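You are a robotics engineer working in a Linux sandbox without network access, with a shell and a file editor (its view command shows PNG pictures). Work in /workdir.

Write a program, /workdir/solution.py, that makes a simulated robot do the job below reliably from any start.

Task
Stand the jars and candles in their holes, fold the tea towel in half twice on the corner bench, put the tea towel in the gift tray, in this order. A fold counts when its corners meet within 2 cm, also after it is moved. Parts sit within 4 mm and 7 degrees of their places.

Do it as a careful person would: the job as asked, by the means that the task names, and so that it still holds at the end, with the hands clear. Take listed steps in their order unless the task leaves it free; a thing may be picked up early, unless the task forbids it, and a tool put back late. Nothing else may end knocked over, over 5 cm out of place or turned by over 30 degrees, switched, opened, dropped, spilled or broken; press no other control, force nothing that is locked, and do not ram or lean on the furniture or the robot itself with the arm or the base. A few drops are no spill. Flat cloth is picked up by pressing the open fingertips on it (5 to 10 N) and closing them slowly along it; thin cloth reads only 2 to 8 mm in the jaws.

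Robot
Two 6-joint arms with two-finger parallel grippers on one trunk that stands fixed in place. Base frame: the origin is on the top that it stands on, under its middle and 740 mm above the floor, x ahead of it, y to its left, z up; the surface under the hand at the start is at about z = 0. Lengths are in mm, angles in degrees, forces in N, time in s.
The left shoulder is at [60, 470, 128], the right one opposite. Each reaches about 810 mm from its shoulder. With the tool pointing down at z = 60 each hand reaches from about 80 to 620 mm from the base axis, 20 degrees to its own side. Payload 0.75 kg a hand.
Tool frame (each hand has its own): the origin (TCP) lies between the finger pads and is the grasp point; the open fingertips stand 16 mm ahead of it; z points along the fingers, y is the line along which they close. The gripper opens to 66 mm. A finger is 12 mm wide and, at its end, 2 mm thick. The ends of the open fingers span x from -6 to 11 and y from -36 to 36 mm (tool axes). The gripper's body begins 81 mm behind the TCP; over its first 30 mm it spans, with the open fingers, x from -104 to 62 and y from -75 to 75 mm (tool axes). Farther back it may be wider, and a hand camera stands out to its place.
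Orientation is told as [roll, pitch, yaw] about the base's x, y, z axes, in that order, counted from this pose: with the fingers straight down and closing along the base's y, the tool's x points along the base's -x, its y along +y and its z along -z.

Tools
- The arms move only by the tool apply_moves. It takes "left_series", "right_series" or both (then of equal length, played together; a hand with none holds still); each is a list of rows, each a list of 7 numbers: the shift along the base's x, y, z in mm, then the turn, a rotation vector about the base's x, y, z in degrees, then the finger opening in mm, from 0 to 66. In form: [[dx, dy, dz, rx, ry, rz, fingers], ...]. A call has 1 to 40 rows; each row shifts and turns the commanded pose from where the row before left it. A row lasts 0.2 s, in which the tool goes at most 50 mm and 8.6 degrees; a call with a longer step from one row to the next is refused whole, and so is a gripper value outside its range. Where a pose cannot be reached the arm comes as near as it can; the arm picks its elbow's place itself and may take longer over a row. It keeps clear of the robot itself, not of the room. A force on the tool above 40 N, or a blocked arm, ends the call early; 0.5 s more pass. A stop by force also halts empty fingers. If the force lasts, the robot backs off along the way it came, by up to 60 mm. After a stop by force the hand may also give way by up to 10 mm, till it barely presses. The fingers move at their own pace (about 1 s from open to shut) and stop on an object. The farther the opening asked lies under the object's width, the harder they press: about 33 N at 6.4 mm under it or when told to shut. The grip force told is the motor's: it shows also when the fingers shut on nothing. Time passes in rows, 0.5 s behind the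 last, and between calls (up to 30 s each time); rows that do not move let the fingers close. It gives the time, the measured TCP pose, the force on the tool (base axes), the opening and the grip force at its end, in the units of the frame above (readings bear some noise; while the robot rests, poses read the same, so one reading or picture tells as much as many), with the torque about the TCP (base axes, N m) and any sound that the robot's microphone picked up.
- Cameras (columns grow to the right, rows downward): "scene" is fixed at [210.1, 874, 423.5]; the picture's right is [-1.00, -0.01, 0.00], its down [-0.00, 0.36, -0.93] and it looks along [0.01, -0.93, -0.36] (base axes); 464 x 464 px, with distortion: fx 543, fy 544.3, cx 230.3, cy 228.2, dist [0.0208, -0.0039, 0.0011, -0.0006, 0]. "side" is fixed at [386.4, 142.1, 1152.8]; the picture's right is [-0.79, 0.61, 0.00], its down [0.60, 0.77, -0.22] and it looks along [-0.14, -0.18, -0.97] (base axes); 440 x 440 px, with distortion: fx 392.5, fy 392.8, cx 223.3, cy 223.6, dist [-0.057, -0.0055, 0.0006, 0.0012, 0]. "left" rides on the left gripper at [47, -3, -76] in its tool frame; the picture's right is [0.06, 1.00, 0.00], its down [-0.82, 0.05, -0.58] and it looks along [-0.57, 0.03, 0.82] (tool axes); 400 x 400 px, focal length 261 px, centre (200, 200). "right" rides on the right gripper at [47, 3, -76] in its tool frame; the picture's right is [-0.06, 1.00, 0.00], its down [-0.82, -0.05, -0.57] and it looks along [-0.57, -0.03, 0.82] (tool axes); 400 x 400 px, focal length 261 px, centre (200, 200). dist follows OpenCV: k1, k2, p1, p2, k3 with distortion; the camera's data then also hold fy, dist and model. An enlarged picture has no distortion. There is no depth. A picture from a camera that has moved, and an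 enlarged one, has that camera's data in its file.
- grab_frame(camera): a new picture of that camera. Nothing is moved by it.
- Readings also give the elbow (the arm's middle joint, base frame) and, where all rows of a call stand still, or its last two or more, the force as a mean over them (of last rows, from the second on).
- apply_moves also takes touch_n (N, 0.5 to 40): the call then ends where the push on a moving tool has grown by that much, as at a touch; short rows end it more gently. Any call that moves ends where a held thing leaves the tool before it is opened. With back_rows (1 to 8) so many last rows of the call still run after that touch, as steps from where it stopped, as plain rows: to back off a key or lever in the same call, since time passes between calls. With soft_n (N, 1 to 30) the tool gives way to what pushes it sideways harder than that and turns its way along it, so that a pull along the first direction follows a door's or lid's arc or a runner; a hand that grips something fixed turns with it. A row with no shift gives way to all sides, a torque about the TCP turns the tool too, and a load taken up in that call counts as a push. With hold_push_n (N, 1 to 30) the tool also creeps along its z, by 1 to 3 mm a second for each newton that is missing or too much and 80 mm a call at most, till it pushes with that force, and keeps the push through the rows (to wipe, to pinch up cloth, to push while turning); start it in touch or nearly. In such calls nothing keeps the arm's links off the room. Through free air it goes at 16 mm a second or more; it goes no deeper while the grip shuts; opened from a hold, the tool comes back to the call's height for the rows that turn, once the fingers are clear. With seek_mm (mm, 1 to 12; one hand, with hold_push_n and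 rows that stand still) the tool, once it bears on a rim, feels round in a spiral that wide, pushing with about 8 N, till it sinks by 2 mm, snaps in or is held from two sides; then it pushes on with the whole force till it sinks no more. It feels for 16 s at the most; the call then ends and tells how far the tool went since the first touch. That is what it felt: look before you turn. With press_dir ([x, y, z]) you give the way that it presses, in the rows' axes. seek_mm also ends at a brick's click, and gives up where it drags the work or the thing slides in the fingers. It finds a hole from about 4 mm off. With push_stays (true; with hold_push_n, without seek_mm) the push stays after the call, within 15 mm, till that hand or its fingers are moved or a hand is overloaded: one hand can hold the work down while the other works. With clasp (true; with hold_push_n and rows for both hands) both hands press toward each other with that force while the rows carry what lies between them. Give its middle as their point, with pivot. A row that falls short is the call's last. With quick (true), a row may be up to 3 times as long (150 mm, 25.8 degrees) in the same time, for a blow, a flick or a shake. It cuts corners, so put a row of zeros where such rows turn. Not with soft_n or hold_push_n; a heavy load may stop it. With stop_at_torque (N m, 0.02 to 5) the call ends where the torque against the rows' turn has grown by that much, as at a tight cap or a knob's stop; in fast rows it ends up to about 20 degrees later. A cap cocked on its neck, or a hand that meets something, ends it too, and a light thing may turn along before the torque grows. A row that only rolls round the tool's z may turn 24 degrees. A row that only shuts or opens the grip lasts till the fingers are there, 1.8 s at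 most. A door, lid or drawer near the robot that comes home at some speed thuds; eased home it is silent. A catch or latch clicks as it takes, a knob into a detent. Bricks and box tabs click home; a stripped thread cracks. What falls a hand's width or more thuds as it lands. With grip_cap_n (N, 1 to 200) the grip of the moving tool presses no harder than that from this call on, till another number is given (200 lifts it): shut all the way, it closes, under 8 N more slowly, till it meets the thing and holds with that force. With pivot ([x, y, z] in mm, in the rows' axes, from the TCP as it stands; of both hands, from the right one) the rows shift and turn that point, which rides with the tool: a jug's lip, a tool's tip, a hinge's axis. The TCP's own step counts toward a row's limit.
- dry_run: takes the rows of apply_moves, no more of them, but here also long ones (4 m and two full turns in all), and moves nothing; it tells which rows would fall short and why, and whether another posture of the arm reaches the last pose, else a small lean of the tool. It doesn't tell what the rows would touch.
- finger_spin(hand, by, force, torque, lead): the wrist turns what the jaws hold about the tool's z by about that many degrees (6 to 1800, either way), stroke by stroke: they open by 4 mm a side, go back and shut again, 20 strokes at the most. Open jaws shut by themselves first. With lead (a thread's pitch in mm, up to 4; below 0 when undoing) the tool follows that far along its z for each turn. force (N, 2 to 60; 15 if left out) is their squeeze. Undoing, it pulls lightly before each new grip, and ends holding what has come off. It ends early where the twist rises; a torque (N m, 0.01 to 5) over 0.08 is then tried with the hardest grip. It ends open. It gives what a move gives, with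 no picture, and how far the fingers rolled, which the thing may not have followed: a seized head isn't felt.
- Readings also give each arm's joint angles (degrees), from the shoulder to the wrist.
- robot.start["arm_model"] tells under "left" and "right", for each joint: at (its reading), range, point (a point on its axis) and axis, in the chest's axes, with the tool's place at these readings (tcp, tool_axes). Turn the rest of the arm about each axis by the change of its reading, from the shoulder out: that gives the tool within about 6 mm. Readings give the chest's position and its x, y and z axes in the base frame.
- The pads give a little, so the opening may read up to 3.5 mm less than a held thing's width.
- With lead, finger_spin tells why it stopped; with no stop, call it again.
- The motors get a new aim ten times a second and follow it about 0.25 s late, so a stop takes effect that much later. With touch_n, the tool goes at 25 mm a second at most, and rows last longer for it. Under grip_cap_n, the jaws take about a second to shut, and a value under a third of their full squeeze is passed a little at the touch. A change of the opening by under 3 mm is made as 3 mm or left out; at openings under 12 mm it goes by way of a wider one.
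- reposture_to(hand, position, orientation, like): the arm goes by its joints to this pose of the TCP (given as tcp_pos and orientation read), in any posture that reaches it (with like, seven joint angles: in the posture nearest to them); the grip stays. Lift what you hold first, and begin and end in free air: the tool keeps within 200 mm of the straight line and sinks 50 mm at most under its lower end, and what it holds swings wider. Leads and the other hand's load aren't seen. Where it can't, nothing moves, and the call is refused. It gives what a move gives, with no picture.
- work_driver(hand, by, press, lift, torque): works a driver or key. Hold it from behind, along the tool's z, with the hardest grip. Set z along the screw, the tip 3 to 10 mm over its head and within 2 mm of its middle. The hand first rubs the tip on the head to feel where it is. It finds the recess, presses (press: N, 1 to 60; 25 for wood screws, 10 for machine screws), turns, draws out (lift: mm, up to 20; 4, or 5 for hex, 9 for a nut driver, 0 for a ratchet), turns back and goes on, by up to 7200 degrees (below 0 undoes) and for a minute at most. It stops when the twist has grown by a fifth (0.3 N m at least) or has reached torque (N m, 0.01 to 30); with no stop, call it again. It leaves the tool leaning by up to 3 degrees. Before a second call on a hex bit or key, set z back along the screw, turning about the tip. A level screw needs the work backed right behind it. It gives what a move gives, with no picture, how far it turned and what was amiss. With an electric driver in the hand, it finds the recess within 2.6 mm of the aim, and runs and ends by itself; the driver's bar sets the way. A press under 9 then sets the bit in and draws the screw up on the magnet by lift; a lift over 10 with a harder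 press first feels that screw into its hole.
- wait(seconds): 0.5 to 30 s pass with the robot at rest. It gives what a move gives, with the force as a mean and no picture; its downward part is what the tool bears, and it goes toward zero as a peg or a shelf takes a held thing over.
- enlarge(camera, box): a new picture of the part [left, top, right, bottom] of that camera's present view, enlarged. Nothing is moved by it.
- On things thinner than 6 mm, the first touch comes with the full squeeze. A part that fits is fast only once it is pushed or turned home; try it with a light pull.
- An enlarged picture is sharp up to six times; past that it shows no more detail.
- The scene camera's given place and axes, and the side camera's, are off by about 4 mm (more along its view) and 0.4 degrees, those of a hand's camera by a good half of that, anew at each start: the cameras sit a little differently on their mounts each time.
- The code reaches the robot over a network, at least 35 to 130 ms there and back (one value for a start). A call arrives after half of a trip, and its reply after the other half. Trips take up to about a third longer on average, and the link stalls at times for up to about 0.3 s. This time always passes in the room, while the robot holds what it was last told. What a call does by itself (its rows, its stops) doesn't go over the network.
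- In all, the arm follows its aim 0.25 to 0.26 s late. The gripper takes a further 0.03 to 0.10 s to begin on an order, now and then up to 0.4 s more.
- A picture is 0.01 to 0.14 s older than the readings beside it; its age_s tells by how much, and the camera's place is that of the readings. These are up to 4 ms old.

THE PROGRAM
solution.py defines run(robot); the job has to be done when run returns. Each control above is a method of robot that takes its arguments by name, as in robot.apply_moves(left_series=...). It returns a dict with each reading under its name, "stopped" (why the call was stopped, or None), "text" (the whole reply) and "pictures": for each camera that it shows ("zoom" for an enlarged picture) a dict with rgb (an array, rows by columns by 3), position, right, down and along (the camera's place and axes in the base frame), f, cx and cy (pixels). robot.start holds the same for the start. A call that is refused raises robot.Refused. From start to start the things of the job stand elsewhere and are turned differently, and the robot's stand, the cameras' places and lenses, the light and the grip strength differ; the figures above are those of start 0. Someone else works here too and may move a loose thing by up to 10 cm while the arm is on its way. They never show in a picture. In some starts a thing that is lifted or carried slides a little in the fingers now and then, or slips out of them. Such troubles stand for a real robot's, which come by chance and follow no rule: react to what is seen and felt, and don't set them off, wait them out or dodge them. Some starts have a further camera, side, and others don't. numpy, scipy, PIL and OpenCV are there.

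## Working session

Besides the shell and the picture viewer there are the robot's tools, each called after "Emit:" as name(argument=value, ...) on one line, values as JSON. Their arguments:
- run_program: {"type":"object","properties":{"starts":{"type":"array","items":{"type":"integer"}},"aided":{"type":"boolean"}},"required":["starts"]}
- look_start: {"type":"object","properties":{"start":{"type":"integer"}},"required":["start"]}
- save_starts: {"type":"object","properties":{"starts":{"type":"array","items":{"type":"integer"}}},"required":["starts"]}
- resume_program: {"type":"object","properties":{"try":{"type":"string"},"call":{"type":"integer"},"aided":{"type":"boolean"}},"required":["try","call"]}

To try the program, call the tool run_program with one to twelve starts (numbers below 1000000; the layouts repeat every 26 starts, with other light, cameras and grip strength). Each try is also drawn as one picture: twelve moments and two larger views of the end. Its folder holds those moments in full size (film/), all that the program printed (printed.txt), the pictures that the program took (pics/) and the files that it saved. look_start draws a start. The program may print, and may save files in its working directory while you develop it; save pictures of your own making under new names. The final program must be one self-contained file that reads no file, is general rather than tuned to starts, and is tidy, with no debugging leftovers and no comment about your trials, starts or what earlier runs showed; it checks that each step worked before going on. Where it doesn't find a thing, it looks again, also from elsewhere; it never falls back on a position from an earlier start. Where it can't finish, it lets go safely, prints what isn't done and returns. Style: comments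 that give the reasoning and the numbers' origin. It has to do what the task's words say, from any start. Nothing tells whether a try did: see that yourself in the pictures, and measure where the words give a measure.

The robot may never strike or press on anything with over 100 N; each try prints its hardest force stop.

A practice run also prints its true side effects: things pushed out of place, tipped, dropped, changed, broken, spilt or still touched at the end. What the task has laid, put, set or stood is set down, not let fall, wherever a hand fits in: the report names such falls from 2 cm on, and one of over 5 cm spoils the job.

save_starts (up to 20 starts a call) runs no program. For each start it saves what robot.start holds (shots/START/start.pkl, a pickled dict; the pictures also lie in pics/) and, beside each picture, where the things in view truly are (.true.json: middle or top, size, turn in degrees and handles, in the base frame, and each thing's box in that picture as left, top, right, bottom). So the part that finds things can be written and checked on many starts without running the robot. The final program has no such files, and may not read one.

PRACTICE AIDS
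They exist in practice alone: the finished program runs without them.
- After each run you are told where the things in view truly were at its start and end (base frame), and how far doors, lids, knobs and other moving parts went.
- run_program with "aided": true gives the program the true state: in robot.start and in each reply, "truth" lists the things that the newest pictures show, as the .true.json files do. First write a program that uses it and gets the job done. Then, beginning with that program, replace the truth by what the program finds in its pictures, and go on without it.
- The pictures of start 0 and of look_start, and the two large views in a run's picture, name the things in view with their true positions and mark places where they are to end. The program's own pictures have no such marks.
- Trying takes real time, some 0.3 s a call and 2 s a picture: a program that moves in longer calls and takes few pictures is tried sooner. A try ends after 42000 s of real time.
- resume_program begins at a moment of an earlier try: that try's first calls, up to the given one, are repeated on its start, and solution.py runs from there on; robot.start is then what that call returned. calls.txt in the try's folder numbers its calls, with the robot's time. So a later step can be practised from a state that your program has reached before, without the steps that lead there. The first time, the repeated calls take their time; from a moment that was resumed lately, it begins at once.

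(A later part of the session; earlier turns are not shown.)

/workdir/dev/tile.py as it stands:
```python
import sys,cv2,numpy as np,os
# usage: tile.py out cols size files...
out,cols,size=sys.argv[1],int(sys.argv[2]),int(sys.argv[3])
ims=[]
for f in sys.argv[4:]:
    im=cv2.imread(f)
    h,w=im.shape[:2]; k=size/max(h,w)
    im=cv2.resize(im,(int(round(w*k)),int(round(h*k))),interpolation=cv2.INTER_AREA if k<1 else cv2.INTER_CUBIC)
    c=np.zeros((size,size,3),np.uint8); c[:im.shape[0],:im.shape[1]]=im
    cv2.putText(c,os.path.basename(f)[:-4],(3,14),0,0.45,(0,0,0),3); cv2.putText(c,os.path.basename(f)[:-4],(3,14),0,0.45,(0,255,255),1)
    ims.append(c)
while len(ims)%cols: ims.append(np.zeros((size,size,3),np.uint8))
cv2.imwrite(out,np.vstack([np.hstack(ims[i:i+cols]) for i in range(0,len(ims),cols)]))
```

```bash
cd /workdir && cat src/45_eyes.py src/50_survey.py src/55_parts_sight.py
```

```text
# ---------------------------------------------------------------- the hand cameras

CAMERA_PLACE = {LEFT: vec(47, -3, -76), RIGHT: vec(47, 3, -76)}
# The middle of what the open fingers leave clear in a hand camera's picture, in tool axes.
CLEAR_VIEW = unit(vec(-0.38, 0, 0.92))


def looking_at(hand, eye, target, facing):
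    """The tool pose with the camera at `eye` and `target` in clear view, its far side toward `facing`."""
    axes = tool_axes(facing)
    now, wanted = axes @ CLEAR_VIEW, unit(target - eye)
    axes = turn(unit(np.cross(now, wanted)) * np.degrees(np.arccos(np.clip(now @ wanted, -1, 1)))) @ axes
    return eye - axes @ CAMERA_PLACE[hand], axes


class Eyes:
    """Takes the hand cameras' pictures, and keeps the tray and the arms' errors up to date by them."""

    def __init__(self, body):
        self.body, self.robot = body, body.robot
        self.survey = Survey(body)
        self.mount, self.room, self.tint = {}, {}, dict.fromkeys(HANDS)
        for hand in HANDS:
            shot = self.robot.start["pictures"][hand]
            told = Rotation.from_matrix(np.array([shot["right"], shot["down"], shot["along"]]).T).as_matrix()
            self.mount[hand] = [CAMERA_PLACE[hand].copy(), body.arm[hand].read_axes.T @ told]
            picture = self.picture(hand, shot)
            self.measure_mount(picture)
            clear = np.pad(~picture.fingers(66), 1)
            self.room[hand] = (ndimage.distance_transform_edt(clear) - ndimage.distance_transform_edt(~clear))[1:-1, 1:-1]

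    @property
    def tray(self):
        return self.survey.tray

    def measure_mount(self, picture):
        offset, share = camera_offset(picture)
        if share > 0.7:
            self.mount[picture.hand][0] += offset
        return share > 0.7

    def lens(self, hand, tool, shot):
        (place, axes), (mount_place, mount_axes) = tool, self.mount[hand]
        return Lens(place + axes @ mount_place, axes @ mount_axes, shot["f"], vec(shot["cx"], shot["cy"]))

    def picture(self, hand, shot):
        arm = self.body.arm[hand]
        picture = Picture(hand, shot["rgb"], self.lens(hand, arm.pose, shot), arm.pose, arm.opening, self.tint[hand])
        picture.shot, picture.read_pose = shot, (arm.read_place, arm.read_axes)
        return picture

    def refresh(self, picture):
        picture.tool = self.body.arm[picture.hand].bias.true_pose(*picture.read_pose)
        picture.lens = self.lens(picture.hand, picture.tool, picture.shot)

    def look(self, hand, points=None, margin=0.0):
        """A new picture; with `points`, enlarged to hold them and `margin` mm around them."""
        if points is not None:
            shot = self.robot.start["pictures"][hand]
            size = shot["rgb"].shape[0]
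            lens = self.lens(hand, self.body.arm[hand].pose, shot)
            around = np.reshape(points, (-1, 1, 3)) + margin * raised(circle(8), 0)
            pixels = np.clip(np.nan_to_num(lens.pixels(around.reshape(-1, 3))), 0, size)
            low, high = pixels.min(0), pixels.max(0)
            side = int(np.clip((high - low).max(), size / 5, size))
            left, top = np.clip((low + high - side) / 2, 0, size - side).astype(int).tolist()
            if side < 0.9 * size:
                reply = self.robot.enlarge(camera=hand, box=[left, top, left + side, top + side])
                return self.picture(hand, reply["pictures"]["zoom"])
        return self.picture(hand, self.robot.grab_frame(camera=hand)["pictures"][hand])

    def room_in_view(self, hand, pose, points):
        """How many pixels the worst of `points` would lie clear of the open fingers and the picture's rim."""
        lens = self.lens(hand, pose, self.robot.start["pictures"][hand])
        return sample(self.room[hand], lens.pixels(np.array(points)), -300.0).min()

    def look_at_tray(self, hand):
        corners = TRAY_HALF * [[1, 1], [1, -1], [-1, -1], [-1, 1]]
        return self.look(hand, self.tray.to_base(corners, TRAY_TOP), 40)

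    def track_tray(self, picture, least=60):
        """Learns from a picture that shows the tray where it is expected; says whether it did."""
        spread = np.sqrt(np.diag(self.survey.doubt(picture)))
        fit = lambda start: fit_tray(picture, self.tray, 3 * spread + [1, 1, 1, 5, 5, 5], (12, 9, 6, 4, 2.5), start)
        best = fit(np.zeros(6))
        if best[3] < 0.9:
            best = max(best, fit(self.aim_at_tray(picture, self.tray)), key=lambda result: result[2])
        change, information, count, share = best
        if count < least or share < 0.62 or self.survey.surprise(picture, change, information) > 40:
            return False
        self.survey.learn(picture, change, information)
        self.refresh(picture)
        return True

    @staticmethod
    def aim_at_tray(picture, tray):
        """The camera's turn that best lays the tray's outline over the wood in the picture."""
        own = Plan(-TRAY_HALF + 4, TRAY_HALF, 10.0).xy.reshape(-1, 2)
        points = tray.to_base(own, TRAY_TOP)
        rim, outward = box_sides(0, TRAY_HALF, 20)
        around = tray.to_base(rim + 14 * outward, TRAY_TOP / 2)
        wood = blur(1.0 * picture.wood - picture.bench, 1.5)

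        def score(turned):
            lens = picture.lens.moved(vec(picture.lens.axes @ turned, 0, 0, 0))
            return sample(wood, lens.pixels(points)).sum() - 2 * sample(wood, lens.pixels(around)).sum()

        best = np.zeros(3)
        for step, count in ((2.0, 4), (0.7, 2)):
            steps = step * np.arange(-count, count + 1)
            best = max((best + (a, b, c) for a in steps for b in steps for c in (-1.5 * step, 0, 1.5 * step)), key=score)
        return vec(picture.lens.axes @ best, 0, 0, 0)

    def find_tray(self, picture):
        """Looks for the tray anywhere in the picture; says whether it was found."""
        fits = []
        for pose in search_tray(picture):
            _, _, count, share = fit = fit_tray(picture, Tray(pose), [3, 3, 3, 25, 25, 12], (12, 9, 6, 4, 2.5))
            if count > 90 and share > 0.68:
                fits.append((count * share ** 2, pose, fit))
        if not fits:
            return False
        _, pose, (change, information, _, _) = max(fits, key=lambda entry: entry[0])
        self.survey.restart_tray(pose)
        self.survey.learn(picture, change, information)
        self.refresh(picture)
        return True


# ---------------------------------------------------------------- finding the tray and the arms' errors

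# Places of the camera, and rolls of the wrist, from which each hand looks at the tray. They
# spread over the postures in which the hand will work.
SURVEY_VIEWS = {
    RIGHT: [((330, -330, 300), 80), ((250, -230, 260), 0), ((330, -200, 300), -80), ((240, -120, 300), -130)],
    LEFT: [((300, 180, 330), -100), ((380, 60, 300), -50), ((270, 30, 220), 0), ((380, 60, 300), 60),
           ((280, 160, 300), 110)]}
OVERVIEWS = [((270, -330, 380), 0), ((250, -200, 380), 0), ((270, -450, 380), 0), ((330, -300, 330), -40)]


def view_pose(hand, eye, target, roll):
    """The reachable way of looking at `target` from near `eye` with the wrist nearest to `roll`."""
    for pull in (0, 0.15, 0.3, 0.5):
        nearer = eye + pull * vec((target - eye)[:2], 0)
        poses = [looking_at(hand, nearer, target, facing) for facing in range(0, 360, 10)]
        poses = [pose for pose in poses if joint_margin(hand, *pose) > 3]
        if poses:
            return min(poses, key=lambda pose: abs(joints(hand, *pose)[5] - roll))
    return None


def locate_tray(body, eyes):
    for place, yaw in OVERVIEWS:
        body.travel({RIGHT: (vec(place), tool_axes(yaw))}, opening=66)
        picture = eyes.look(RIGHT)
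        if eyes.tint[RIGHT] is None:
            eyes.tint[RIGHT] = picture.tint
        if eyes.find_tray(picture):
            return
    raise Trouble("the gift tray is not to be seen")


def survey_arms(body, eyes):
    body.park([LEFT], opening=66)
    eyes.tint[LEFT] = eyes.look(LEFT).tint
    locate_tray(body, eyes)
    for hand in (RIGHT, LEFT):
        for eye, roll in SURVEY_VIEWS[hand]:
            pose = view_pose(hand, vec(eye), vec(eyes.tray.pose[:2], TRAY_TOP), roll)
            if pose is not None:
                body.travel({hand: pose})
                eyes.track_tray(eyes.look_at_tray(hand))
        body.park([hand])


# ---------------------------------------------------------------- seeing jars and candles

PART_RADIUS = {JAR: 19.0, CANDLE: 11.0}
PART_HEIGHT = {JAR: 54.0, CANDLE: 70.0}
# The golden stretch of each part, measured in pictures: the jar's lid and the candle's wax.
GOLDEN = {JAR: (45.0, 54.0), CANDLE: (0.0, 64.6)}
GOLDEN_RADIUS = {JAR: 18.0, CANDLE: 10.9}


class Part:
    """A jar or a candle: the middle of its foot, and its axis."""

    def __init__(self, kind, foot, axis=UP):
        self.kind, self.foot, self.axis = kind, vec(foot), unit(axis)
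        self.radius, self.height = PART_RADIUS[kind], PART_HEIGHT[kind]

    def at(self, height):
        return self.foot + height * self.axis

    def outline(self, eye, count=16, whole=False):
        """Points of the golden stretch's outline as seen from `eye`, with the ways along it and inward.

        Seen from above, a lid's skirt mirrors the bench and may not show as gold: it is left out."""
        low, high = (self.at(height) for height in GOLDEN[self.kind])
        radius = GOLDEN_RADIUS[self.kind]
        aside = np.cross(self.axis, np.cross(eye - low, self.axis))
        near, across = unit(aside), np.cross(self.axis, unit(aside))
        graze = np.arccos(min(radius / max(norm(aside), 1e-6), 0.999))
        shares = np.linspace(-0.94, 0.94, count)
        points, along = [], []
        ends = [(low, -self.axis), (high, self.axis)]
        if self.kind == JAR and not whole and unit(eye - high) @ self.axis > 0.6:
            ends, shares = ends[1:], np.linspace(-0.97, 0.97, 2 * count)
        for middle, outward in ends:
            # Of an end whose face shows, the far rim is the outline; else it is the near rim.
            angles = np.pi + shares * (np.pi - graze) if (eye - middle) @ outward > 0 else shares * graze
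            spokes = np.outer(np.cos(angles), near) + np.outer(np.sin(angles), across)
            points.append(middle + radius * spokes)
            along.append(np.cross(self.axis, spokes))
        for side in (1, -1):
            spoke = np.cos(graze) * near + side * np.sin(graze) * across
            heights = np.linspace(0.9, 0.1, count // 2 if self.kind == CANDLE else 1)
            points.append(low + radius * spoke + np.outer(heights, high - low))
            along.append(np.tile(self.axis, (len(heights), 1)))
        points = np.vstack(points)
        inward = (low + high) / 2 - points
        return points, np.vstack(along), inward / np.linalg.norm(inward, axis=1, keepdims=True)

    def mask(self, picture):
        pixels = picture.lens.pixels(self.outline(picture.lens.place, whole=True)[0])
        mask = np.zeros(picture.free.shape, np.uint8)
        cv2.fillConvexPoly(mask, cv2.convexHull(np.round(np.nan_to_num(pixels)).astype(np.int32)), 1)
        return mask > 0


def fit_part(picture, changed, spread, spans, held=False):
    """Fits changed(x), a part, to the golden edges; gives it and the share of its outline that was found."""
    goldness, gold = picture.goldness, picture.gold
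    # The fingers may hide what lies beyond them, but not the outline of what is between them.
    clear = shrink(picture.free, 1) | held

    def outline(x):
        points, along, inward = changed(x).outline(picture.lens.place)
        return [picture.lens.pixels(points + step) for step in (0, 0.2 * along, 0.2 * inward)]

    def measure(pixels, normals, span):
        offsets, valid = find_edges(goldness, pixels, normals, span, 4)
        inside, outside = (pixels + (offsets + step)[:, None] * normals for step in (2.5, -2.5))
        return offsets, valid & (sample(gold, inside) > 0.5) & (sample(gold, outside) < 0.5) & (
            sample(clear, outside) > 0.9)

    x, _, on_edge = fit_edges(outline, measure, np.zeros(len(spread)), spread, spans)
    return changed(x), on_edge.mean()


def standing_parts(picture, level=3.0):
    """The parts in a picture that stand upright near that level: between bench and board, if not given.

    A part may stand wherever all of its golden stretch falls on gold. Lids go first, as a
    candle also fits within a lid's picture."""
    gold = picture.gold
    if gold.sum() < 30:
        return []
    spots = picture.lens.on_level(np.argwhere(gold)[:, ::-1], 60)
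    plan = Plan(np.clip(spots.min(0) - 30, (0, -700, 0), 700), np.clip(spots.max(0) + 30, (60, -640, 0), 760), 2.0)
    unexplained, found = gold.copy(), []
    for kind, heights in ((JAR, (47, 54)), (CANDLE, (17, 35, 51, 63))):
        inner = disc((GOLDEN_RADIUS[kind] - 0.5) / plan.step).astype(np.float32)

        def cover(mask):
            return np.mean([cv2.filter2D(plan.draw(picture.lens, mask, level + height), -1, inner / inner.sum())
                            for height in heights], axis=0)

        fits = cover(gold)
        while True:
            fresh = cover(unexplained)
            _, best, _, cell = cv2.minMaxLoc((fits + fresh) * (fits > 0.86) * (fresh > 0.4))
            if best == 0:
                break
            rough = vec(plan.place(cell), level)
            part, share = fit_part(picture, lambda x: Part(kind, rough + x), [6, 6, 3], (5, 4, 3, 2))
            fits[np.linalg.norm(plan.xy - rough[:2], axis=2) < PART_RADIUS[kind]] = 0
            if share > 0.42:
                found.append(part)
                unexplained &= ~grow(part.mask(picture), 2)
    return found


def outline_match(picture, gold, part):
    """1 where the part's outline has gold inside it and none outside, all the way round."""
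    points, along, inward = part.outline(picture.lens.place, 8)
    pixels, ahead, inner = picture.lens.pixels(np.array([points, points + along, points + inward]))
    normals = (ahead - pixels)[:, ::-1] * [1, -1]
    normals *= 4 * np.sign(((inner - pixels) * normals).sum(1))[:, None] / np.linalg.norm(normals, axis=1)[:, None]
    inside, outside = sample(gold, np.array([pixels + normals, pixels - normals]))
    return np.mean(inside - outside)


def held_part(picture, kind, grip_height):
    """The part between the jaws, in tool axes, or None. It may have slid or swung about the pads."""
    place, axes = picture.tool
    gold = blur(picture.gold, 2.5)

    def changed(x):
        axis = turn_y(x[2]) @ -UP
        return Part(kind, place + axes @ (vec(x[0], 0, x[1]) - grip_height * axis), axes @ axis)

    def score(x):
        return outline_match(picture, gold, changed(x)) - 0.002 * abs(x[2]) - 0.002 * abs(x[1])

    # A lid alone tells too little of the jar's lean, so a jar is taken to hang straight.
    swings = kind == CANDLE
    best = max((vec(x, slid, swung) for x in range(-3, 10, 3) for slid in range(-9, 19, 3)
                for swung in (range(-42, 43, 6) if swings else [0])), key=score)
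    best = max((best + (x, slid, swung) for x in range(-2, 3) for slid in (-2, 0, 2)
                for swung in (range(-4, 5, 2) if swings else [0])), key=score)
    if score(best) < 0.45:
        return None
    part, _ = fit_part(picture, lambda x: changed(best + x), [1.5, 2, 2 if swings else 0.2], (4, 3, 2), held=True)
    return Part(kind, (part.foot - place) @ axes, part.axis @ axes)


def golden_top(picture, part):
    """The share of the part's top that shows as gold."""
    spots = part.at(GOLDEN[part.kind][1]) + raised(np.vstack([circle(12) * 0.7, circle(6) * 0.35]), 0) * part.radius
    return sample(picture.gold, picture.lens.pixels(spots)).mean()
```

```bash
cd /workdir && cat src/60_parts.py exp/common.py exp/e6.py exp/spy_parts.py dev/devlib.py dev/off.py dev/build.py dev/v.sh dev/sel.sh
```

```text
# ---------------------------------------------------------------- standing the jars and candles in their holes

# Neither arm reaches both the board and the tray, so the left hand stands each part on the bench
# near the robot, where the right hand takes it over.
HANDOVER = vec(170, 40, 0)
# The TCP's height over a part's foot: the pads lie on the jar's shoulder and the candle's upper third.
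GRIP_HEIGHT = {JAR: 39.0, CANDLE: 44.0}
PAD = vec(3.0, 0, 0)
CARRY_HEIGHT = 165.0
# The hand, its camera's place and what it looks at, in the search for parts.
BOARD_VIEWS = [(LEFT, (330, 330, 380), (350, 290, 30)), (LEFT, (400, 250, 340), (450, 230, 30)),
               (LEFT, (260, 300, 360), (260, 260, 30)), (LEFT, (340, 400, 360), (380, 400, 30))]
STRAY_VIEWS = [(LEFT, (200, 130, 360), (190, 30, 30)), (LEFT, (320, 170, 360), (380, 70, 30)),
               (RIGHT, (220, -230, 360), (220, -160, 30)), (RIGHT, (370, -250, 340), (430, -150, 30)),
               (RIGHT, (330, -450, 360), (370, -480, 30))]


def finger_clearance(place, axes, opening, others):
    """The least gap between the open fingers and other parts; a finger thickens toward the hand."""
    gaps = [99.0]
    for part in others:
        height = np.clip(part.at(part.height)[2] + 4 - (place[2] - FINGERTIP), 0, 80)
        own = (vec(part.foot[:2], place[2]) - place) @ axes - PAD
        half = vec(7 + 0.33 * height, 1.5 + 0.23 * height)
        gaps.append(box_distance(vec(own[0], abs(own[1]) - opening / 2 - half[1]), half) - part.radius)
    return min(gaps)


def roomiest_yaw(hand, place, opening, others):
    """The yaw for working at `place` from above that is within reach and clears `others`, and its score."""
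    def score(yaw):
        margin = min(joint_margin(hand, place + rise * UP, tool_axes(yaw)) for rise in (0, 80))
        room = finger_clearance(place, tool_axes(yaw), opening, others)
        return 20 * min(margin - 3, 0) + 5 * min(room, 12) - 0.1 * abs(joints(hand, place, tool_axes(yaw))[5])

    yaw = max(range(0, 360, 10), key=score)
    return yaw, score(yaw)


def nearest(parts, kind, place, within):
    parts = [part for part in parts if part.kind == kind and norm((part.foot - place)[:2]) < within]
    return min(parts, key=lambda part: norm((part.foot - place)[:2]), default=None)


class Goods:
    """Brings the jars and candles from wherever they stand into the tray's holes."""

    def __init__(self, body, eyes):
        self.body, self.eyes = body, eyes

    def view(self, hand, eye, target, roll=0):
        self.body.travel({hand: view_pose(hand, vec(eye), vec(target), roll)}, opening=66)
        return self.eyes.look(hand)

    def holds(self, hand, kind):
        return abs(self.body.arm[hand].opening - (2 * PART_RADIUS[kind] - 2)) < 4

    def in_hand(self, kind, picture):
        """The held part in tool axes; as it was gripped, if the picture does not tell."""
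        return held_part(picture, kind, GRIP_HEIGHT[kind]) or Part(kind, PAD + GRIP_HEIGHT[kind] * UP, -UP)

    def pick(self, hand, part, others, level=3.0):
        """Takes a standing part, looking twice on the way down; says whether the hand holds it."""
        body, arm, kind = self.body, self.body.arm[hand], part.kind
        opening = 2 * part.radius + 20
        axes = tool_axes(roomiest_yaw(hand, part.at(GRIP_HEIGHT[kind]), opening, others)[0])
        body.travel({hand: (part.at(part.height + 60) - axes @ PAD, axes)}, opening=66)
        for within, gap in ((25, 30), (6, None)):
            seen = standing_parts(self.eyes.look(hand), level)
            part = nearest(seen, kind, part.foot, within)
            if part is None or finger_clearance(part.at(GRIP_HEIGHT[kind]), axes, opening,
                                                [other for other in seen if other is not part]) < -4:
                return False
            if gap:
                body.move(hand, part.at(part.height + gap) - axes @ PAD, axes, speed=100)
        goal = part.at(GRIP_HEIGHT[kind]) - axes @ PAD
        body.fingers([hand], [opening])
        body.move(hand, goal, axes, speed=70)
        if arm.place[2] < goal[2] + 6:
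            body.fingers([hand], [0])
        if not self.holds(hand, kind):
            body.fingers([hand], [opening])
        body.move(hand, goal + 75 * UP, axes, speed=110)
        return self.holds(hand, kind)

    def let_go(self, hand, kind):
        """Eases the arm's strain, so that the hand stays put as it opens, and draws it off upward."""
        arm = self.body.arm[hand]
        self.body.move(hand, arm.place - UP, bearing=True)
        self.body.fingers([hand], [2 * PART_RADIUS[kind] + 16])
        self.body.move(hand, arm.place + 70 * UP, speed=90)

    def put_down(self, hand, kind, spot):
        """Stands the held part on the bench; says whether it was still in the hand."""
        body, arm = self.body, self.body.arm[hand]
        yaw = heading(spot - SHOULDER[hand])
        body.travel({hand: (spot + (GRIP_HEIGHT[kind] + 35) * UP, tool_axes(yaw))}, height=CARRY_HEIGHT)
        if not self.holds(hand, kind):
            return False
        held = self.in_hand(kind, self.eyes.look(hand))
        axes = upright_axes(held, yaw)
        for depth in (1, 5, 9):
            goal = spot - depth * UP - axes @ held.foot
            body.move(hand, goal, axes, speed=40, bearing=True)
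            if arm.place[2] > goal[2] + 2 and arm.force[2] > 6:
                break
        self.let_go(hand, kind)
        return True

    def insert(self, kind, hole, others):
        """Stands the part that the right hand holds in a hole; says whether it went in.

        The hole leaves half a millimetre of play, less than the arm can hit. So the part goes in
        tilted: its low edge dips into the hole and is drawn against the wall, which centres it,
        and the part is then set upright about that edge. It tilts toward a finger, as the jaws
        hold it stiffly that way."""
        body, eyes, arm, radius = self.body, self.eyes, self.body.arm[RIGHT], PART_RADIUS[kind]
        tilt, dip = 14.0, radius * np.sin(np.radians(14.0))
        held = Part(kind, PAD + GRIP_HEIGHT[kind] * UP, -UP)

        def pose(tilt, inside, height):
            upright, low = upright_axes(held, yaw), toward(yaw + side)
            axes = turn(tilt * np.cross(UP, low)) @ upright
            edge = eyes.tray.to_base(hole, TRAY_TOP + height) + (radius - inside) * low
            return edge - axes @ (held.foot + radius * low @ upright), axes

        def depth():
            return TRAY_TOP - (arm.place + arm.axes @ held.foot)[2]

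        ways = []
        for yaw in range(0, 360, 10):
            for side in (90, -90):
                poses = pose(tilt, 4, 50), pose(tilt, 4, 0), pose(0, 0, TRAY_FLOOR - TRAY_TOP)
                margin = min(joint_margin(RIGHT, *at) for at in poses)
                room = min(finger_clearance(*at, 2 * radius + 16, others) for at in poses[1:])
                ways.append((20 * min(margin - 3, 0) + 5 * min(room, 15) - 0.1 * abs(joints(RIGHT, *poses[2])[5]),
                             yaw, side))
        _, yaw, side = max(ways)
        body.travel({RIGHT: pose(tilt, 4, 50)}, height=CARRY_HEIGHT)
        for _ in range(4):
            for height in (14, None):
                if not self.holds(RIGHT, kind):
                    return False
                picture = eyes.look(RIGHT)
                eyes.survey.loosen_tray(2 if height else 0.5, 0.5)
                if not eyes.track_tray(picture, 25) and height:
                    return False
                held = self.in_hand(kind, picture)
                if height:
                    body.move(RIGHT, *pose(tilt, 4, height), speed=70)
            body.follow({RIGHT: [pose(tilt, 4, 5), pose(tilt, 4, -dip)]}, speed=25, bearing=True)
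            body.follow({RIGHT: [pose(tilt, -2, -dip - 0.5), pose(tilt / 2, -2, -dip - 1), pose(0, -1, -dip - 3)]},
                        speed=12, bearing=True)
            if depth() > 1.5 or arm.force[2] < 8:
                body.move(RIGHT, *pose(0, 0, TRAY_FLOOR - TRAY_TOP - 2), speed=20, bearing=True, touch_n=8)
            if depth() > 10 and self.holds(RIGHT, kind):
                now = held_part(eyes.look(RIGHT), kind, GRIP_HEIGHT[kind])
                # The part's top tells whether it went down with the hand, or gave way in the fingers.
                if now and norm(now.at(now.height) - held.at(held.height)) < 6:
                    self.let_go(RIGHT, kind)
                    return True
            body.move(RIGHT, arm.place + 25 * UP, speed=60)
            body.move(RIGHT, *pose(tilt, 4, 50), speed=80)
        return False

    def look_at_holes(self):
        """The parts that stand in holes, and the empty holes; finds the tray anew if it has been moved."""
        eyes = self.eyes
        for _ in range(3):
            middle = eyes.tray.to_base(vec(0, 90), TRAY_TOP)
            eye = middle - 30 * toward(heading(middle - SHOULDER[RIGHT])) + 290 * UP
            rows = [eyes.tray.to_base(at, 70) for _, at in HOLES]
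            poses = [looking_at(RIGHT, eye, middle, facing) for facing in range(0, 360, 10)]
            pose = max(poses, key=lambda pose: 20 * min(joint_margin(RIGHT, *pose) - 3, 0)
                       + min(eyes.room_in_view(RIGHT, pose, rows), 40) - 0.1 * abs(joints(RIGHT, *pose)[5]))
            self.body.travel({RIGHT: pose}, opening=66)
            picture = eyes.look(RIGHT)
            eyes.survey.loosen_tray(4, 1.5)
            if eyes.track_tray(picture):
                parts = [Part(kind, eyes.tray.to_base(at, TRAY_FLOOR)) for kind, at in HOLES]
                filled = [golden_top(picture, part) > 0.6 for part in parts]
                return ([part for part, full in zip(parts, filled) if full],
                        [hole for hole, full in zip(HOLES, filled) if not full])
            locate_tray(self.body, eyes)
        raise Trouble("the tray's holes are not to be seen")

    def find(self, kinds, views):
        """A part of one of these kinds that is not in a hole, and the parts around it."""
        for roll in (0, 70):
            for hand, eye, target in views:
                seen = standing_parts(self.view(hand, eye, target, roll))
                choices = [(part, [other for other in seen if other is not part]) for part in seen
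                           if part.kind in kinds and self.eyes.tray.distance(part.foot) > 0]
                if choices:
                    return max(choices, key=lambda choice: roomiest_yaw(
                        hand, choice[0].at(GRIP_HEIGHT[choice[0].kind]), 2 * choice[0].radius + 20, choice[1])[1])
                if hand == RIGHT or target[1] < 150:
                    self.body.park([hand])
        raise Trouble("no further jar or candle is to be seen")

    def bring(self, part, others, hole, seated):
        """Takes a part from where it stands into a hole; says whether that worked."""
        if part.foot[1] > 90:
            self.body.park([RIGHT])
            brought = self.pick(LEFT, part, others) and self.put_down(LEFT, part.kind, HANDOVER)
            if not brought:
                return False
            part, others = Part(part.kind, HANDOVER), []
        self.body.park([LEFT], opening=66)
        if not self.pick(RIGHT, part, others):
            return False
        if self.insert(part.kind, hole, seated):
            return True
        if self.holds(RIGHT, part.kind):
            self.put_down(RIGHT, part.kind, HANDOVER)
        return False

    def stand_all(self):
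        tidy = True
        for _ in range(16):
            seated, empty = self.look_at_holes()
            if not empty:
                return
            # After a mishap a part may stand anywhere on the way, and must not be left in the way.
            part, others = self.find({kind for kind, _ in empty},
                                     BOARD_VIEWS + STRAY_VIEWS if tidy else STRAY_VIEWS + BOARD_VIEWS)
            tidy = self.bring(part, others, next(at for kind, at in empty if kind == part.kind), seated)
        raise Trouble("not all jars and candles stand in their holes")


def upright_axes(held, yaw):
    """Tool axes that hold the part upright, however it has tilted in the fingers."""
    return tool_axes(yaw) @ turn_y(np.degrees(np.arctan2(held.axis[0], -held.axis[2])))
def setup(robot,cal=None):
    global SPY,S,b,e,L,R
    S=SPY=Spy(robot); b=Body(S); L,R=b.arm[LEFT],b.arm[RIGHT]
    if cal is None:
        e=Eyes(b); survey_arms(b,e); save_cal(); return
    st=pickle.load(open('/workdir/shots/0/start.pkl','rb'))
    e=Eyes.__new__(Eyes); e.body,e.robot=b,S; e.survey=Survey(b); _f=type('F',(),{'start':st}); e.room=Eyes(Body(_f)).room
    e.mount,e.tint,e.survey.covariance,tp,terms=pickle.load(open(f'/workdir/runs/{cal}/cal.pkl','rb'))[:5]
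    e.survey.tray=Tray(tp); S.start=dict(S.start); S.start['pictures']={h:st['pictures'][h] for h in HANDS}
    for h in HANDS: b.arm[h].bias.terms=terms[h]
    save_cal()
def save_cal():
    pickle.dump((e.mount,e.tint,e.survey.covariance,e.tray.pose,{h:b.arm[h].bias.terms for h in HANDS}),open(f'cal.pkl','wb'))
def best_grip(hand,p,close_dir,sgns=(90,-90)):
    best=None
    for sgn in sgns:
        for lean in range(-40,41,5):
            yaw=close_dir+sgn; A=tool_axes(yaw,lean); q=vec(p[:2],0)-16*A[:,2]
            m=min(joint_margin(hand,q,A),joint_margin(hand,q+60*UP,A))
            sc=min(m,4)*20-abs(lean)-abs(joints(hand,q,A)[5])*.05
            if best is None or sc>best[0]: best=(sc,A,m,yaw,lean)
    return best[1]
TIP=vec(3.7,0,16)
def tip(h):
    p,A=b.arm[h].pose; return p+A@TIP
def at_tip(p,A,z=0): return vec(p[:2],z)-A@TIP,A
def xpinch(goals,op=50,push=8,steps=16,hover=45,z=0,lift=30,height=100,press=4):
    hs=list(goals)
    b.travel({h:at_tip(p,A,z+hover) for h,(p,A) in goals.items()},opening=op,height=height)
    b.follow({h:[at_tip(p,A,z+16)] for h,(p,A) in goals.items()},speed=100,rest=1)
    b.follow({h:[at_tip(p,A,z-1)] for h,(p,A) in goals.items()},speed=40,rest=1)
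    for h in hs:
        a=b.arm[h]; t1=tip(h); roll=lambda:np.degrees(a.axes[2,1]); r0=roll()
        b.fingers([h],[op]*press,hold_push_n=push); t0=tip(h); r1=roll()
        st=b.fingers([h],list(np.linspace(op,0,steps+1)[1:]),hold_push_n=push)
        if st: b.fingers([h],[0,0])
        m='pinch %s aim %s down %s press %s shut %s roll %.1f %.1f %.1f'%(h[0],goals[h][0][:2],t1,t0,tip(h),r0,r1,roll()); print(m,a.opening,a.grip,st and 'stop')
    if lift:
        b.shift({h:(0,0,lift+20) for h in hs},rows=3); print('  lifted',[(int(tip(h)[2]),b.arm[h].opening,b.arm[h].grip) for h in hs])
def carry(h,p,yaw,lean=0):
    # tip at p; tilts outward as little as the reach needs
    out=heading(p-SHOULDER[h])
    for t in range(0,91,3):
        A=turn(-t*toward(out+90))@tool_axes(yaw,lean); q=p-A@TIP
        if joint_margin(h,q,A)>3: return q,A
    print('unreachable',h,p); return q,A
def pair(keys,y0,hw,yaw=0):
    return {h:[carry(h,vec(x,y0+SIDE[h]*hw,z),yaw,lean) for x,z,lean in keys] for h in HANDS}
def stretch(limit=4,n=12):
    for i in range(n):
        b.shift({LEFT:(0,3,0),RIGHT:(0,-3,0)},rows=1); t=(R.force[1]-L.force[1])/2
        if t>5+limit: break
    print('stretch %.0f tension %.1f'%(norm(tip(LEFT)-tip(RIGHT)),t),L.opening,R.opening); return norm(tip(LEFT)-tip(RIGHT))
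OFF=vec(-2,2,0)
def keep(pic):
    pickle.dump(dict(hand=pic.hand,lens=(pic.lens.place,pic.lens.axes,pic.lens.focal,pic.lens.centre),tool=pic.tool,opening=b.arm[pic.hand].opening,tint=pic.tint,truth=S.truth),open(f'k{S.np:03d}.pkl','wb')); return pic
_look=Eyes.look
Eyes.look=lambda self,*a,**k: keep(_look(self,*a,**k))
def view(h,eye,target,roll=0,**k):
    b.travel({h:view_pose(h,vec(eye),vec(target),roll)},opening=66); return e.look(h,**k)
def stripe_y(pic,x,near):
    plan=Plan((x-20,near-35),(x+20,near+35),1.0); red=plan.draw(pic.lens,(pic.yellow<-.4)&pic.free,2).mean(1)
    return (red*plan.xy[:,0,1]).sum()/red.sum()
def jaws(h):
    return keep(e.picture(h,S.enlarge(camera=h,box=[130,70,270,210])['pictures']['zoom']))
def run(robot):
    setup(robot)
    try: Goods(b,e).stand_all()
    except Trouble as t: print('TROUBLE',t)
    save_cal(); parts_report()
def _wrap(cls,name,show):
    f=getattr(cls,name)
    def g(self,*a,**k):
        old=S.tag; S.tag=name; t0=S.clock; n0=S.n; r=f(self,*a,**k); S.tag=old; m=show(r,*a); S.log('>>',name,m,'calls',n0,S.n); return r
    setattr(cls,name,g)
_wrap(Goods,'pick',lambda r,h,p,*a:(r,h,p.kind))
_wrap(Goods,'put_down',lambda r,h,k,*a:(r,h,k))
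_wrap(Goods,'insert',lambda r,k,*a:(r,k))
_wrap(Goods,'in_hand',lambda r,*a:(r.foot,r.axis*57))
_wrap(Goods,'look_at_holes',lambda r:len(r[0]))
_wrap(Eyes,'track_tray',lambda r,*a:(r,e.tray.pose) if 'e' in globals() else r)
def parts_report():
    b.park(); e.look(RIGHT); tt=[t for t in S.thing('gift tray') if 'centre' in t]
    txt=open('log.txt').read().split('\n'); import re
    print('fails',[l[3:40] for l in txt if l.startswith('>>') and 'False' in l],'inserts',[int(l.split()[-1])-int(l.split()[-2]) for l in txt if l.startswith('>> insert')],'texts',[l[:90] for l in txt if 'TEXT' in l][:4])
# development wrapper: logs calls, truth and pictures
import pickle, json, cv2, numpy as np, time, os
np.set_printoptions(precision=1,suppress=True,linewidth=200)
class Spy:
    def __init__(s,robot,savepics=False):
        s._r=robot; s.start=robot.start; s.Refused=robot.Refused; s.truth=robot.start.get('truth'); s.n=0; s.np=0
        s.f=open('log.txt','w',buffering=1); s.clock=robot.start.get('clock',0); s.last=robot.start; s.savepics=savepics; s.tag=''
    def log(s,*a): print(*a,file=s.f)
    def __getattr__(s,name):
        fn=getattr(s._r,name)
        def call(**kw):
            s.n+=1
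            try: r=fn(**kw)
            except s.Refused as e:
                s.log(f'#{s.n} {name} REFUSED {e}'); raise
            s.truth=r.get('truth',s.truth)
            if 'clock' in r:
                s.clock=r['clock']; s.last=r
                with open('moves.pkl','ab') as f: pickle.dump((name,kw,{k:v for k,v in r.items() if k not in('pictures','text','truth')}),f)
                o={k:(len(v) if k.endswith('series') else v) for k,v in kw.items()}
                hs=[h for h in('left','right') if h+'_series' in kw] or ['left','right']
                s.log(f'#{s.n} t={s.clock} {name[:5]}',' '.join(f'{k[:6]}={v}' for k,v in o.items()),' | '.join(f"{h[0]} {r[h+'_tcp_pos']} {r[h+'_orientation']} F{r[h+'_wrist_force']} o{r[h+'_opening']} g{r[h+'_grasp_force']}" for h in hs))
                extra=[l for l in r['text'].split('\n') if not l.startswith(('clock','left_','right_','chest','left joints','right joints'))]
                if extra: s.log('   TEXT',extra)
            if r.get('pictures'):
                s.np+=1; p=list(r['pictures'].values())[0]
                s.log(f'#{s.n} pic {s.np} {kw} {s.tag}')
                pickle.dump(dict(pic={k:v for k,v in p.items() if k!='rgb'},kw=kw,tag=s.tag,call=s.n,last={k:v for k,v in s.last.items() if k not in('pictures','text','truth','arm_model')},truth=s.truth),open(f'p{s.np:03d}.pkl','wb'))
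                cv2.imwrite(f'p{s.np:03d}.png',p['rgb'][:,:,::-1])
            return r
        return call
    def thing(s,name): return [t for t in s.truth if t['name']==name]
    def corners(s): return np.array(s.thing('tea towel')[0]['own_corners'])
    def towel(s,msg=''):
        t=s.thing('tea towel')[0]; m=f"   towel {msg} {[[int(v) for v in c] for c in t['own_corners']]} open {t['lies_open']} top {t['top_z']} "+str({k:v for k,v in t.items() if k not in('name','own_corners','lies_open','top_z','corners','box','centre')} or '')
        s.log(m); print(m); return t
    def zoomat(s,cam,p,half):
        c=s.start['pictures'].get(cam) if cam in('scene','side') else None
        if c is None:
            c=s.grab_frame(camera=cam)['pictures'][cam]
            if cam in ('scene','side'): s.start['pictures'][cam]=c
        q=np.array([c['right'],c['down'],c['along']])@(np.array(p)-c['position']); u=c['f']*q[:2]/q[2]+[c['cx'],c['cy']]; r=c['f']*half/q[2]
        W=c['rgb'].shape[0]; r=min(r,W/2-1); u=np.clip(u,r,W-r)
        return s.enlarge(camera=cam,box=[int(v) for v in(u[0]-r,u[1]-r,u[0]+r,u[1]+r)])
import sys,pickle,glob,json; sys.path.insert(0,'/workdir/dev')
import numpy as np
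_src=''.join(open(p).read() for p in sorted(glob.glob('/workdir/src/*.py')))
exec(compile(_src,'/workdir/dev/_all.py','exec')); open('/workdir/dev/_all.py','w').write(_src)
np.set_printoptions(precision=2,suppress=True,linewidth=200)
def ori2R(o): return Rotation.from_euler('xyz',o,degrees=True).as_matrix()@FINGERS_DOWN
def rawpic(h,p,last,rgb=None,tint=None):
    ax=Rotation.from_matrix(np.array([p['right'],p['down'],p['along']]).T).as_matrix()
    return Picture(h,p['rgb'] if rgb is None else rgb,Lens(vec(p['position']),ax,p['f'],vec(p['cx'],p['cy'])),(vec(last[h+'_tcp_pos']),ori2R(last[h+'_orientation'])),last[h+'_opening'],tint)
def shot(s): return pickle.load(open(f'/workdir/shots/{s}/start.pkl','rb'))
def truth(s): return json.load(open(f'/workdir/shots/{s}/pics/000_scene.true.json'))['things']
class FakeRobot:
    def __init__(s,start): s.start=start
def mkeyes(st):
    b=Body(FakeRobot(shot(st%26) if isinstance(st,int) else st)); return b,Eyes(b)
def kept(run,n):
    d=pickle.load(open(f'/workdir/runs/{run}/k{n:03d}.pkl','rb')); rgb=cv2.imread(f'/workdir/runs/{run}/p{n:03d}.png')[:,:,::-1]
    p=Picture(d['hand'],rgb,Lens(*d['lens']),d['tool'],d['opening'],d['tint']); p.truth=d['truth']; return p
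def towel_truth(p): return np.array([t for t in p.truth if t['name']=='tea towel'][0]['own_corners'])
def plan_rgb(p,plan,z=2): return np.clip(plan.draw(p.lens,p.rgb,z),0,255).astype(np.uint8)[:,:,::-1].copy()
def moves(run):
    f=open(f'/workdir/runs/{run}/moves.pkl','rb'); o=[]
    while True:
        try: o.append(pickle.load(f))
        except EOFError: return o
def jac(h,q):
    fr,el,wr,tcp=links(h,q); s=-SIDE[h]
    ax=[s*fr[0][:,2],fr[1][:,1],fr[2][:,1],s*fr[3][:,2],fr[4][:,1],s*fr[5][:,2]]; pv=[SHOULDER[h]]*2+[el]+[wr]*3
    return np.array([vec(np.cross(a,tcp-p)/1000,a) for a,p in zip(ax,pv)]).T
import sys,glob
# build.py [exp.py]: concatenates src parts (+ an experiment / the dev wrapper) into solution.py
parts=sorted(glob.glob('/workdir/src/*.py'))
txt=''.join(open(p).read() for p in parts)
for a in sys.argv[1:]:
    txt+="\n\nimport sys; sys.path.insert(0,'/workdir/dev')\nfrom devlib import *\n"+open(a).read()
open('/workdir/solution.py','w').write(txt)
compile(txt,'solution.py','exec')
#!/bin/bash
# v.sh cols size [glob]: montage of the newest run's pictures
d=$(ls -d /workdir/runs/* | tail -1); echo $d
python3 /workdir/dev/tile.py /workdir/viz/a.png ${1:-3} ${2:-400} $d/${3:-p[0-9]*.png}
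tail -1 $d/calls.txt; grep -h TEXT $d/log.txt | cut -c1-220 | tail -5
#!/bin/bash
# sel.sh run pattern first count cols size : montage of pictures whose log line matches
d=/workdir/runs/$1; f=$(grep " pic " $d/log.txt | grep -E "$2" | awk '{printf "'$d'/p%03d.png\n",$3}' | tail -n +$3 | head -$4); python3 /workdir/dev/tile.py /workdir/viz/a.png ${5:-4} ${6:-350} $f
```

```bash
cd /workdir && ls runs | tr '\n' ' ' && ls runs/025_start2 | tr '\n' ' ' && python3 dev/tile.py viz/a.png 3 400 runs/025_start2/p00[1-6].png && grep -h towel runs/024_start2/log.txt | tail -3 && cat exp/e4.py | head -70
```

```text
003_start0 004_start0 004_start13 004_start4 005_start0 006_start2 007_start0 007_start2 008_start2 009_start0 009_start16 009_start2 010_start2 011_start2 012_start2 013_start2 014_start2 015_start2 016_start2 016_start4 017_start2 018_start2 019_start2 020_start2 021_start2 022_start2 023_start2 024_start2 025_start2 026_start2 027_start2 027_start21 027_start6 028_start11 028_start21 028_start6 029_start2 029_start21 029_start6 029_start9 030_start9 031_start9 032_start9 033_start18 033_start2 033_start21 033_start6 cal.pkl calls.txt film film.png k001.pkl k002.pkl k003.pkl k004.pkl k005.pkl k006.pkl log.txt p001.pkl p001.png p002.pkl p002.png p003.pkl p003.png p004.pkl p004.png p005.pkl p005.png p006.pkl p006.png pics printed.txt solution.py    towel  [[474, 186, 1], [141, 148, 1], [121, -74, 27], [493, -64, 1]] open 0.83 top 31.0 
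   towel  [[474, 186, 1], [143, 149, 1], [115, -81, 4], [493, -64, 1]] open 0.84 top 31.0 
   towel  [[474, 186, 1], [143, 149, 1], [115, -81, 4], [493, -64, 1]] open 0.84 top 31.0 
PART_RADIUS={JAR:19.,CANDLE:11.}; PART_HEIGHT={JAR:54.,CANDLE:70.}; GRIP_HEIGHT={JAR:40.,CANDLE:50.}
def parts_truth():
    return [(JAR if 'jar' in t['name'] else CANDLE,vec(t['centre'][:2],t['foot_top_z'][0]),t['tilt']) for t in S.truth if t['name'] in('jam jar','beeswax candle')]
def clearance(hand,tcp,axes,opening,others):
    worst=99
    for kind,p,_ in others:
        h=np.clip(p[2]+PART_HEIGHT[kind]+4-(tcp[2]-16),0,80); own=(vec(p[:2],tcp[2])-tcp)@axes
        thick=3+0.46*h; half=vec(7+0.33*h,thick/2)
        worst=min(worst,box_distance(vec(own[0]-3,abs(own[1])-opening/2-thick/2),half)-PART_RADIUS[kind])
    return worst
def pick_yaw(hand,tcp,opening,others):
    best=None
    for yaw in range(0,360,10):
        A=tool_axes(yaw); m=min(joint_margin(hand,tcp,A),joint_margin(hand,tcp+90*UP,A))
        sc=min(m,3)*20+min(clearance(hand,tcp,A,opening,others),12)*5-abs(joints(hand,tcp,A)[5])*.1
        if best is None or sc>best[0]: best=(sc,A,yaw)
    return best[1]
def near(kind,p):
    c=[q for q in parts_truth() if q[0]==kind]
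    return min(c,key=lambda q:norm(q[1][:2]-p[:2]))
PAD=vec(2.5,0,0)
def pick(hand,kind,p,others):
    op=2*PART_RADIUS[kind]+20; g=p+GRIP_HEIGHT[kind]*UP; A=pick_yaw(hand,g,op,others); a=b.arm[hand]
    b.travel({hand:(vec(p[:2],p[2]+PART_HEIGHT[kind]+50),A)},opening=66,height=150)
    S.tag='hover '+kind; e.look(hand); p=near(kind,p)[1]-OFF; g=p+GRIP_HEIGHT[kind]*UP-A@PAD
    b.follow({hand:[(vec(g[:2],p[2]+PART_HEIGHT[kind]+26),A)]},speed=100,opening=op,rest=2)
    b.follow({hand:[(g,A)]},speed=80,rest=1); e0=a.place-g
    b.fingers([hand],[0]); z=a.place[2]-p[2]
    b.follow({hand:[(g+70*UP,A)]},speed=120,rest=1)
    S.log('pick',hand,kind,e0,a.opening,a.grip); S.tag='held '+kind; e.look(hand)
    return z
def put(hand,kind,p,z):
    a=b.arm[hand]; A=tool_axes(heading(p-SHOULDER[hand])); g=vec(p[:2],z)-A@PAD
    b.travel({hand:(g+25*UP,A)},height=160)
    b.follow({hand:[(g-4*UP,A)]},speed=40,rest=1); e0=a.place-g
    b.fingers([hand],[2*PART_RADIUS[kind]+20]); e1=a.place-g
    b.follow({hand:[(g+80*UP,A)]},speed=100)
    S.log('put',e0,e1)
def insert(kind,k,z,others):
    hand=RIGHT; a=R; hole=lambda:e.tray.to_base(HOLES[k][1],TRAY_TOP)
    A=pick_yaw(hand,hole()+(z-18)*UP,2*PART_RADIUS[kind]+14,others); at=lambda h:(hole()+(z+h)*UP-A@PAD,A)
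    b.travel({hand:at(40)},height=160); S.tag='over hole'; pic=e.look(hand); ok=e.track_tray(pic,40)
    b.follow({hand:[at(15)]},speed=60,rest=1); b.follow({hand:[at(4)]},speed=40,rest=1); e0=a.place-at(0)[0]; e.look(hand)
    tt=[t for t in S.thing('gift tray') if 'centre' in t][0]; th=Tray((*tt['centre'][:2],tt['yaw'])).to_base(HOLES[k][1],TRAY_TOP); tp=near(kind,th)
    t0=S.clock; st=b.fingers([hand],[0]*5,hold_push_n=8,seek_mm=6); e1=a.place-at(0)[0]
    print(kind,k,'trk',ok,'servo',e0,'true',tp[1]-th,tp[2],'after',e1,'t %.0f'%(S.clock-t0),st and st[:150])
    b.fingers([hand],[2*PART_RADIUS[kind]+14]); e2=a.place-at(0)[0]
    b.follow({hand:[at(60)]},speed=100,rest=1,opening=None); b.fingers([hand],[66]); S.tag='after'; e.look(hand); tp=near(kind,th); print('    open',e2,'end',tp[1]-th,tp[2])
    return (kind,hole()-18*UP,0)
def run(robot):
    global OFF
    setup(robot)
    tt=[t for t in robot.start['truth'] if t['name']=='gift tray' and 'centre' in t][0]; OFF=vec(tt['centre'][:2]-e.tray.pose[:2],0); print('off',OFF,tt['yaw']-e.tray.pose[2])
    done=[]
    for n in range(6):
        S.tag='board'; view(LEFT,(330,330,380),(350,290,30),roll=0 if n%2 else 60)
        P=[q for q in parts_truth() if q[1][1]>120]
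        kind=CANDLE if n%2==0 else JAR; i=[j for j,q in enumerate(P) if q[0]==kind][0]
        z=pick(LEFT,kind,P[i][1],P[:i]+P[i+1:]); put(LEFT,kind,vec(170,40,0),z); b.park([LEFT],opening=66)
        z=pick(RIGHT,kind,vec(170,40,0),[])
        done.append(insert(kind,(0 if kind==JAR else 3)+n//2,z,done))
    b.park()
```

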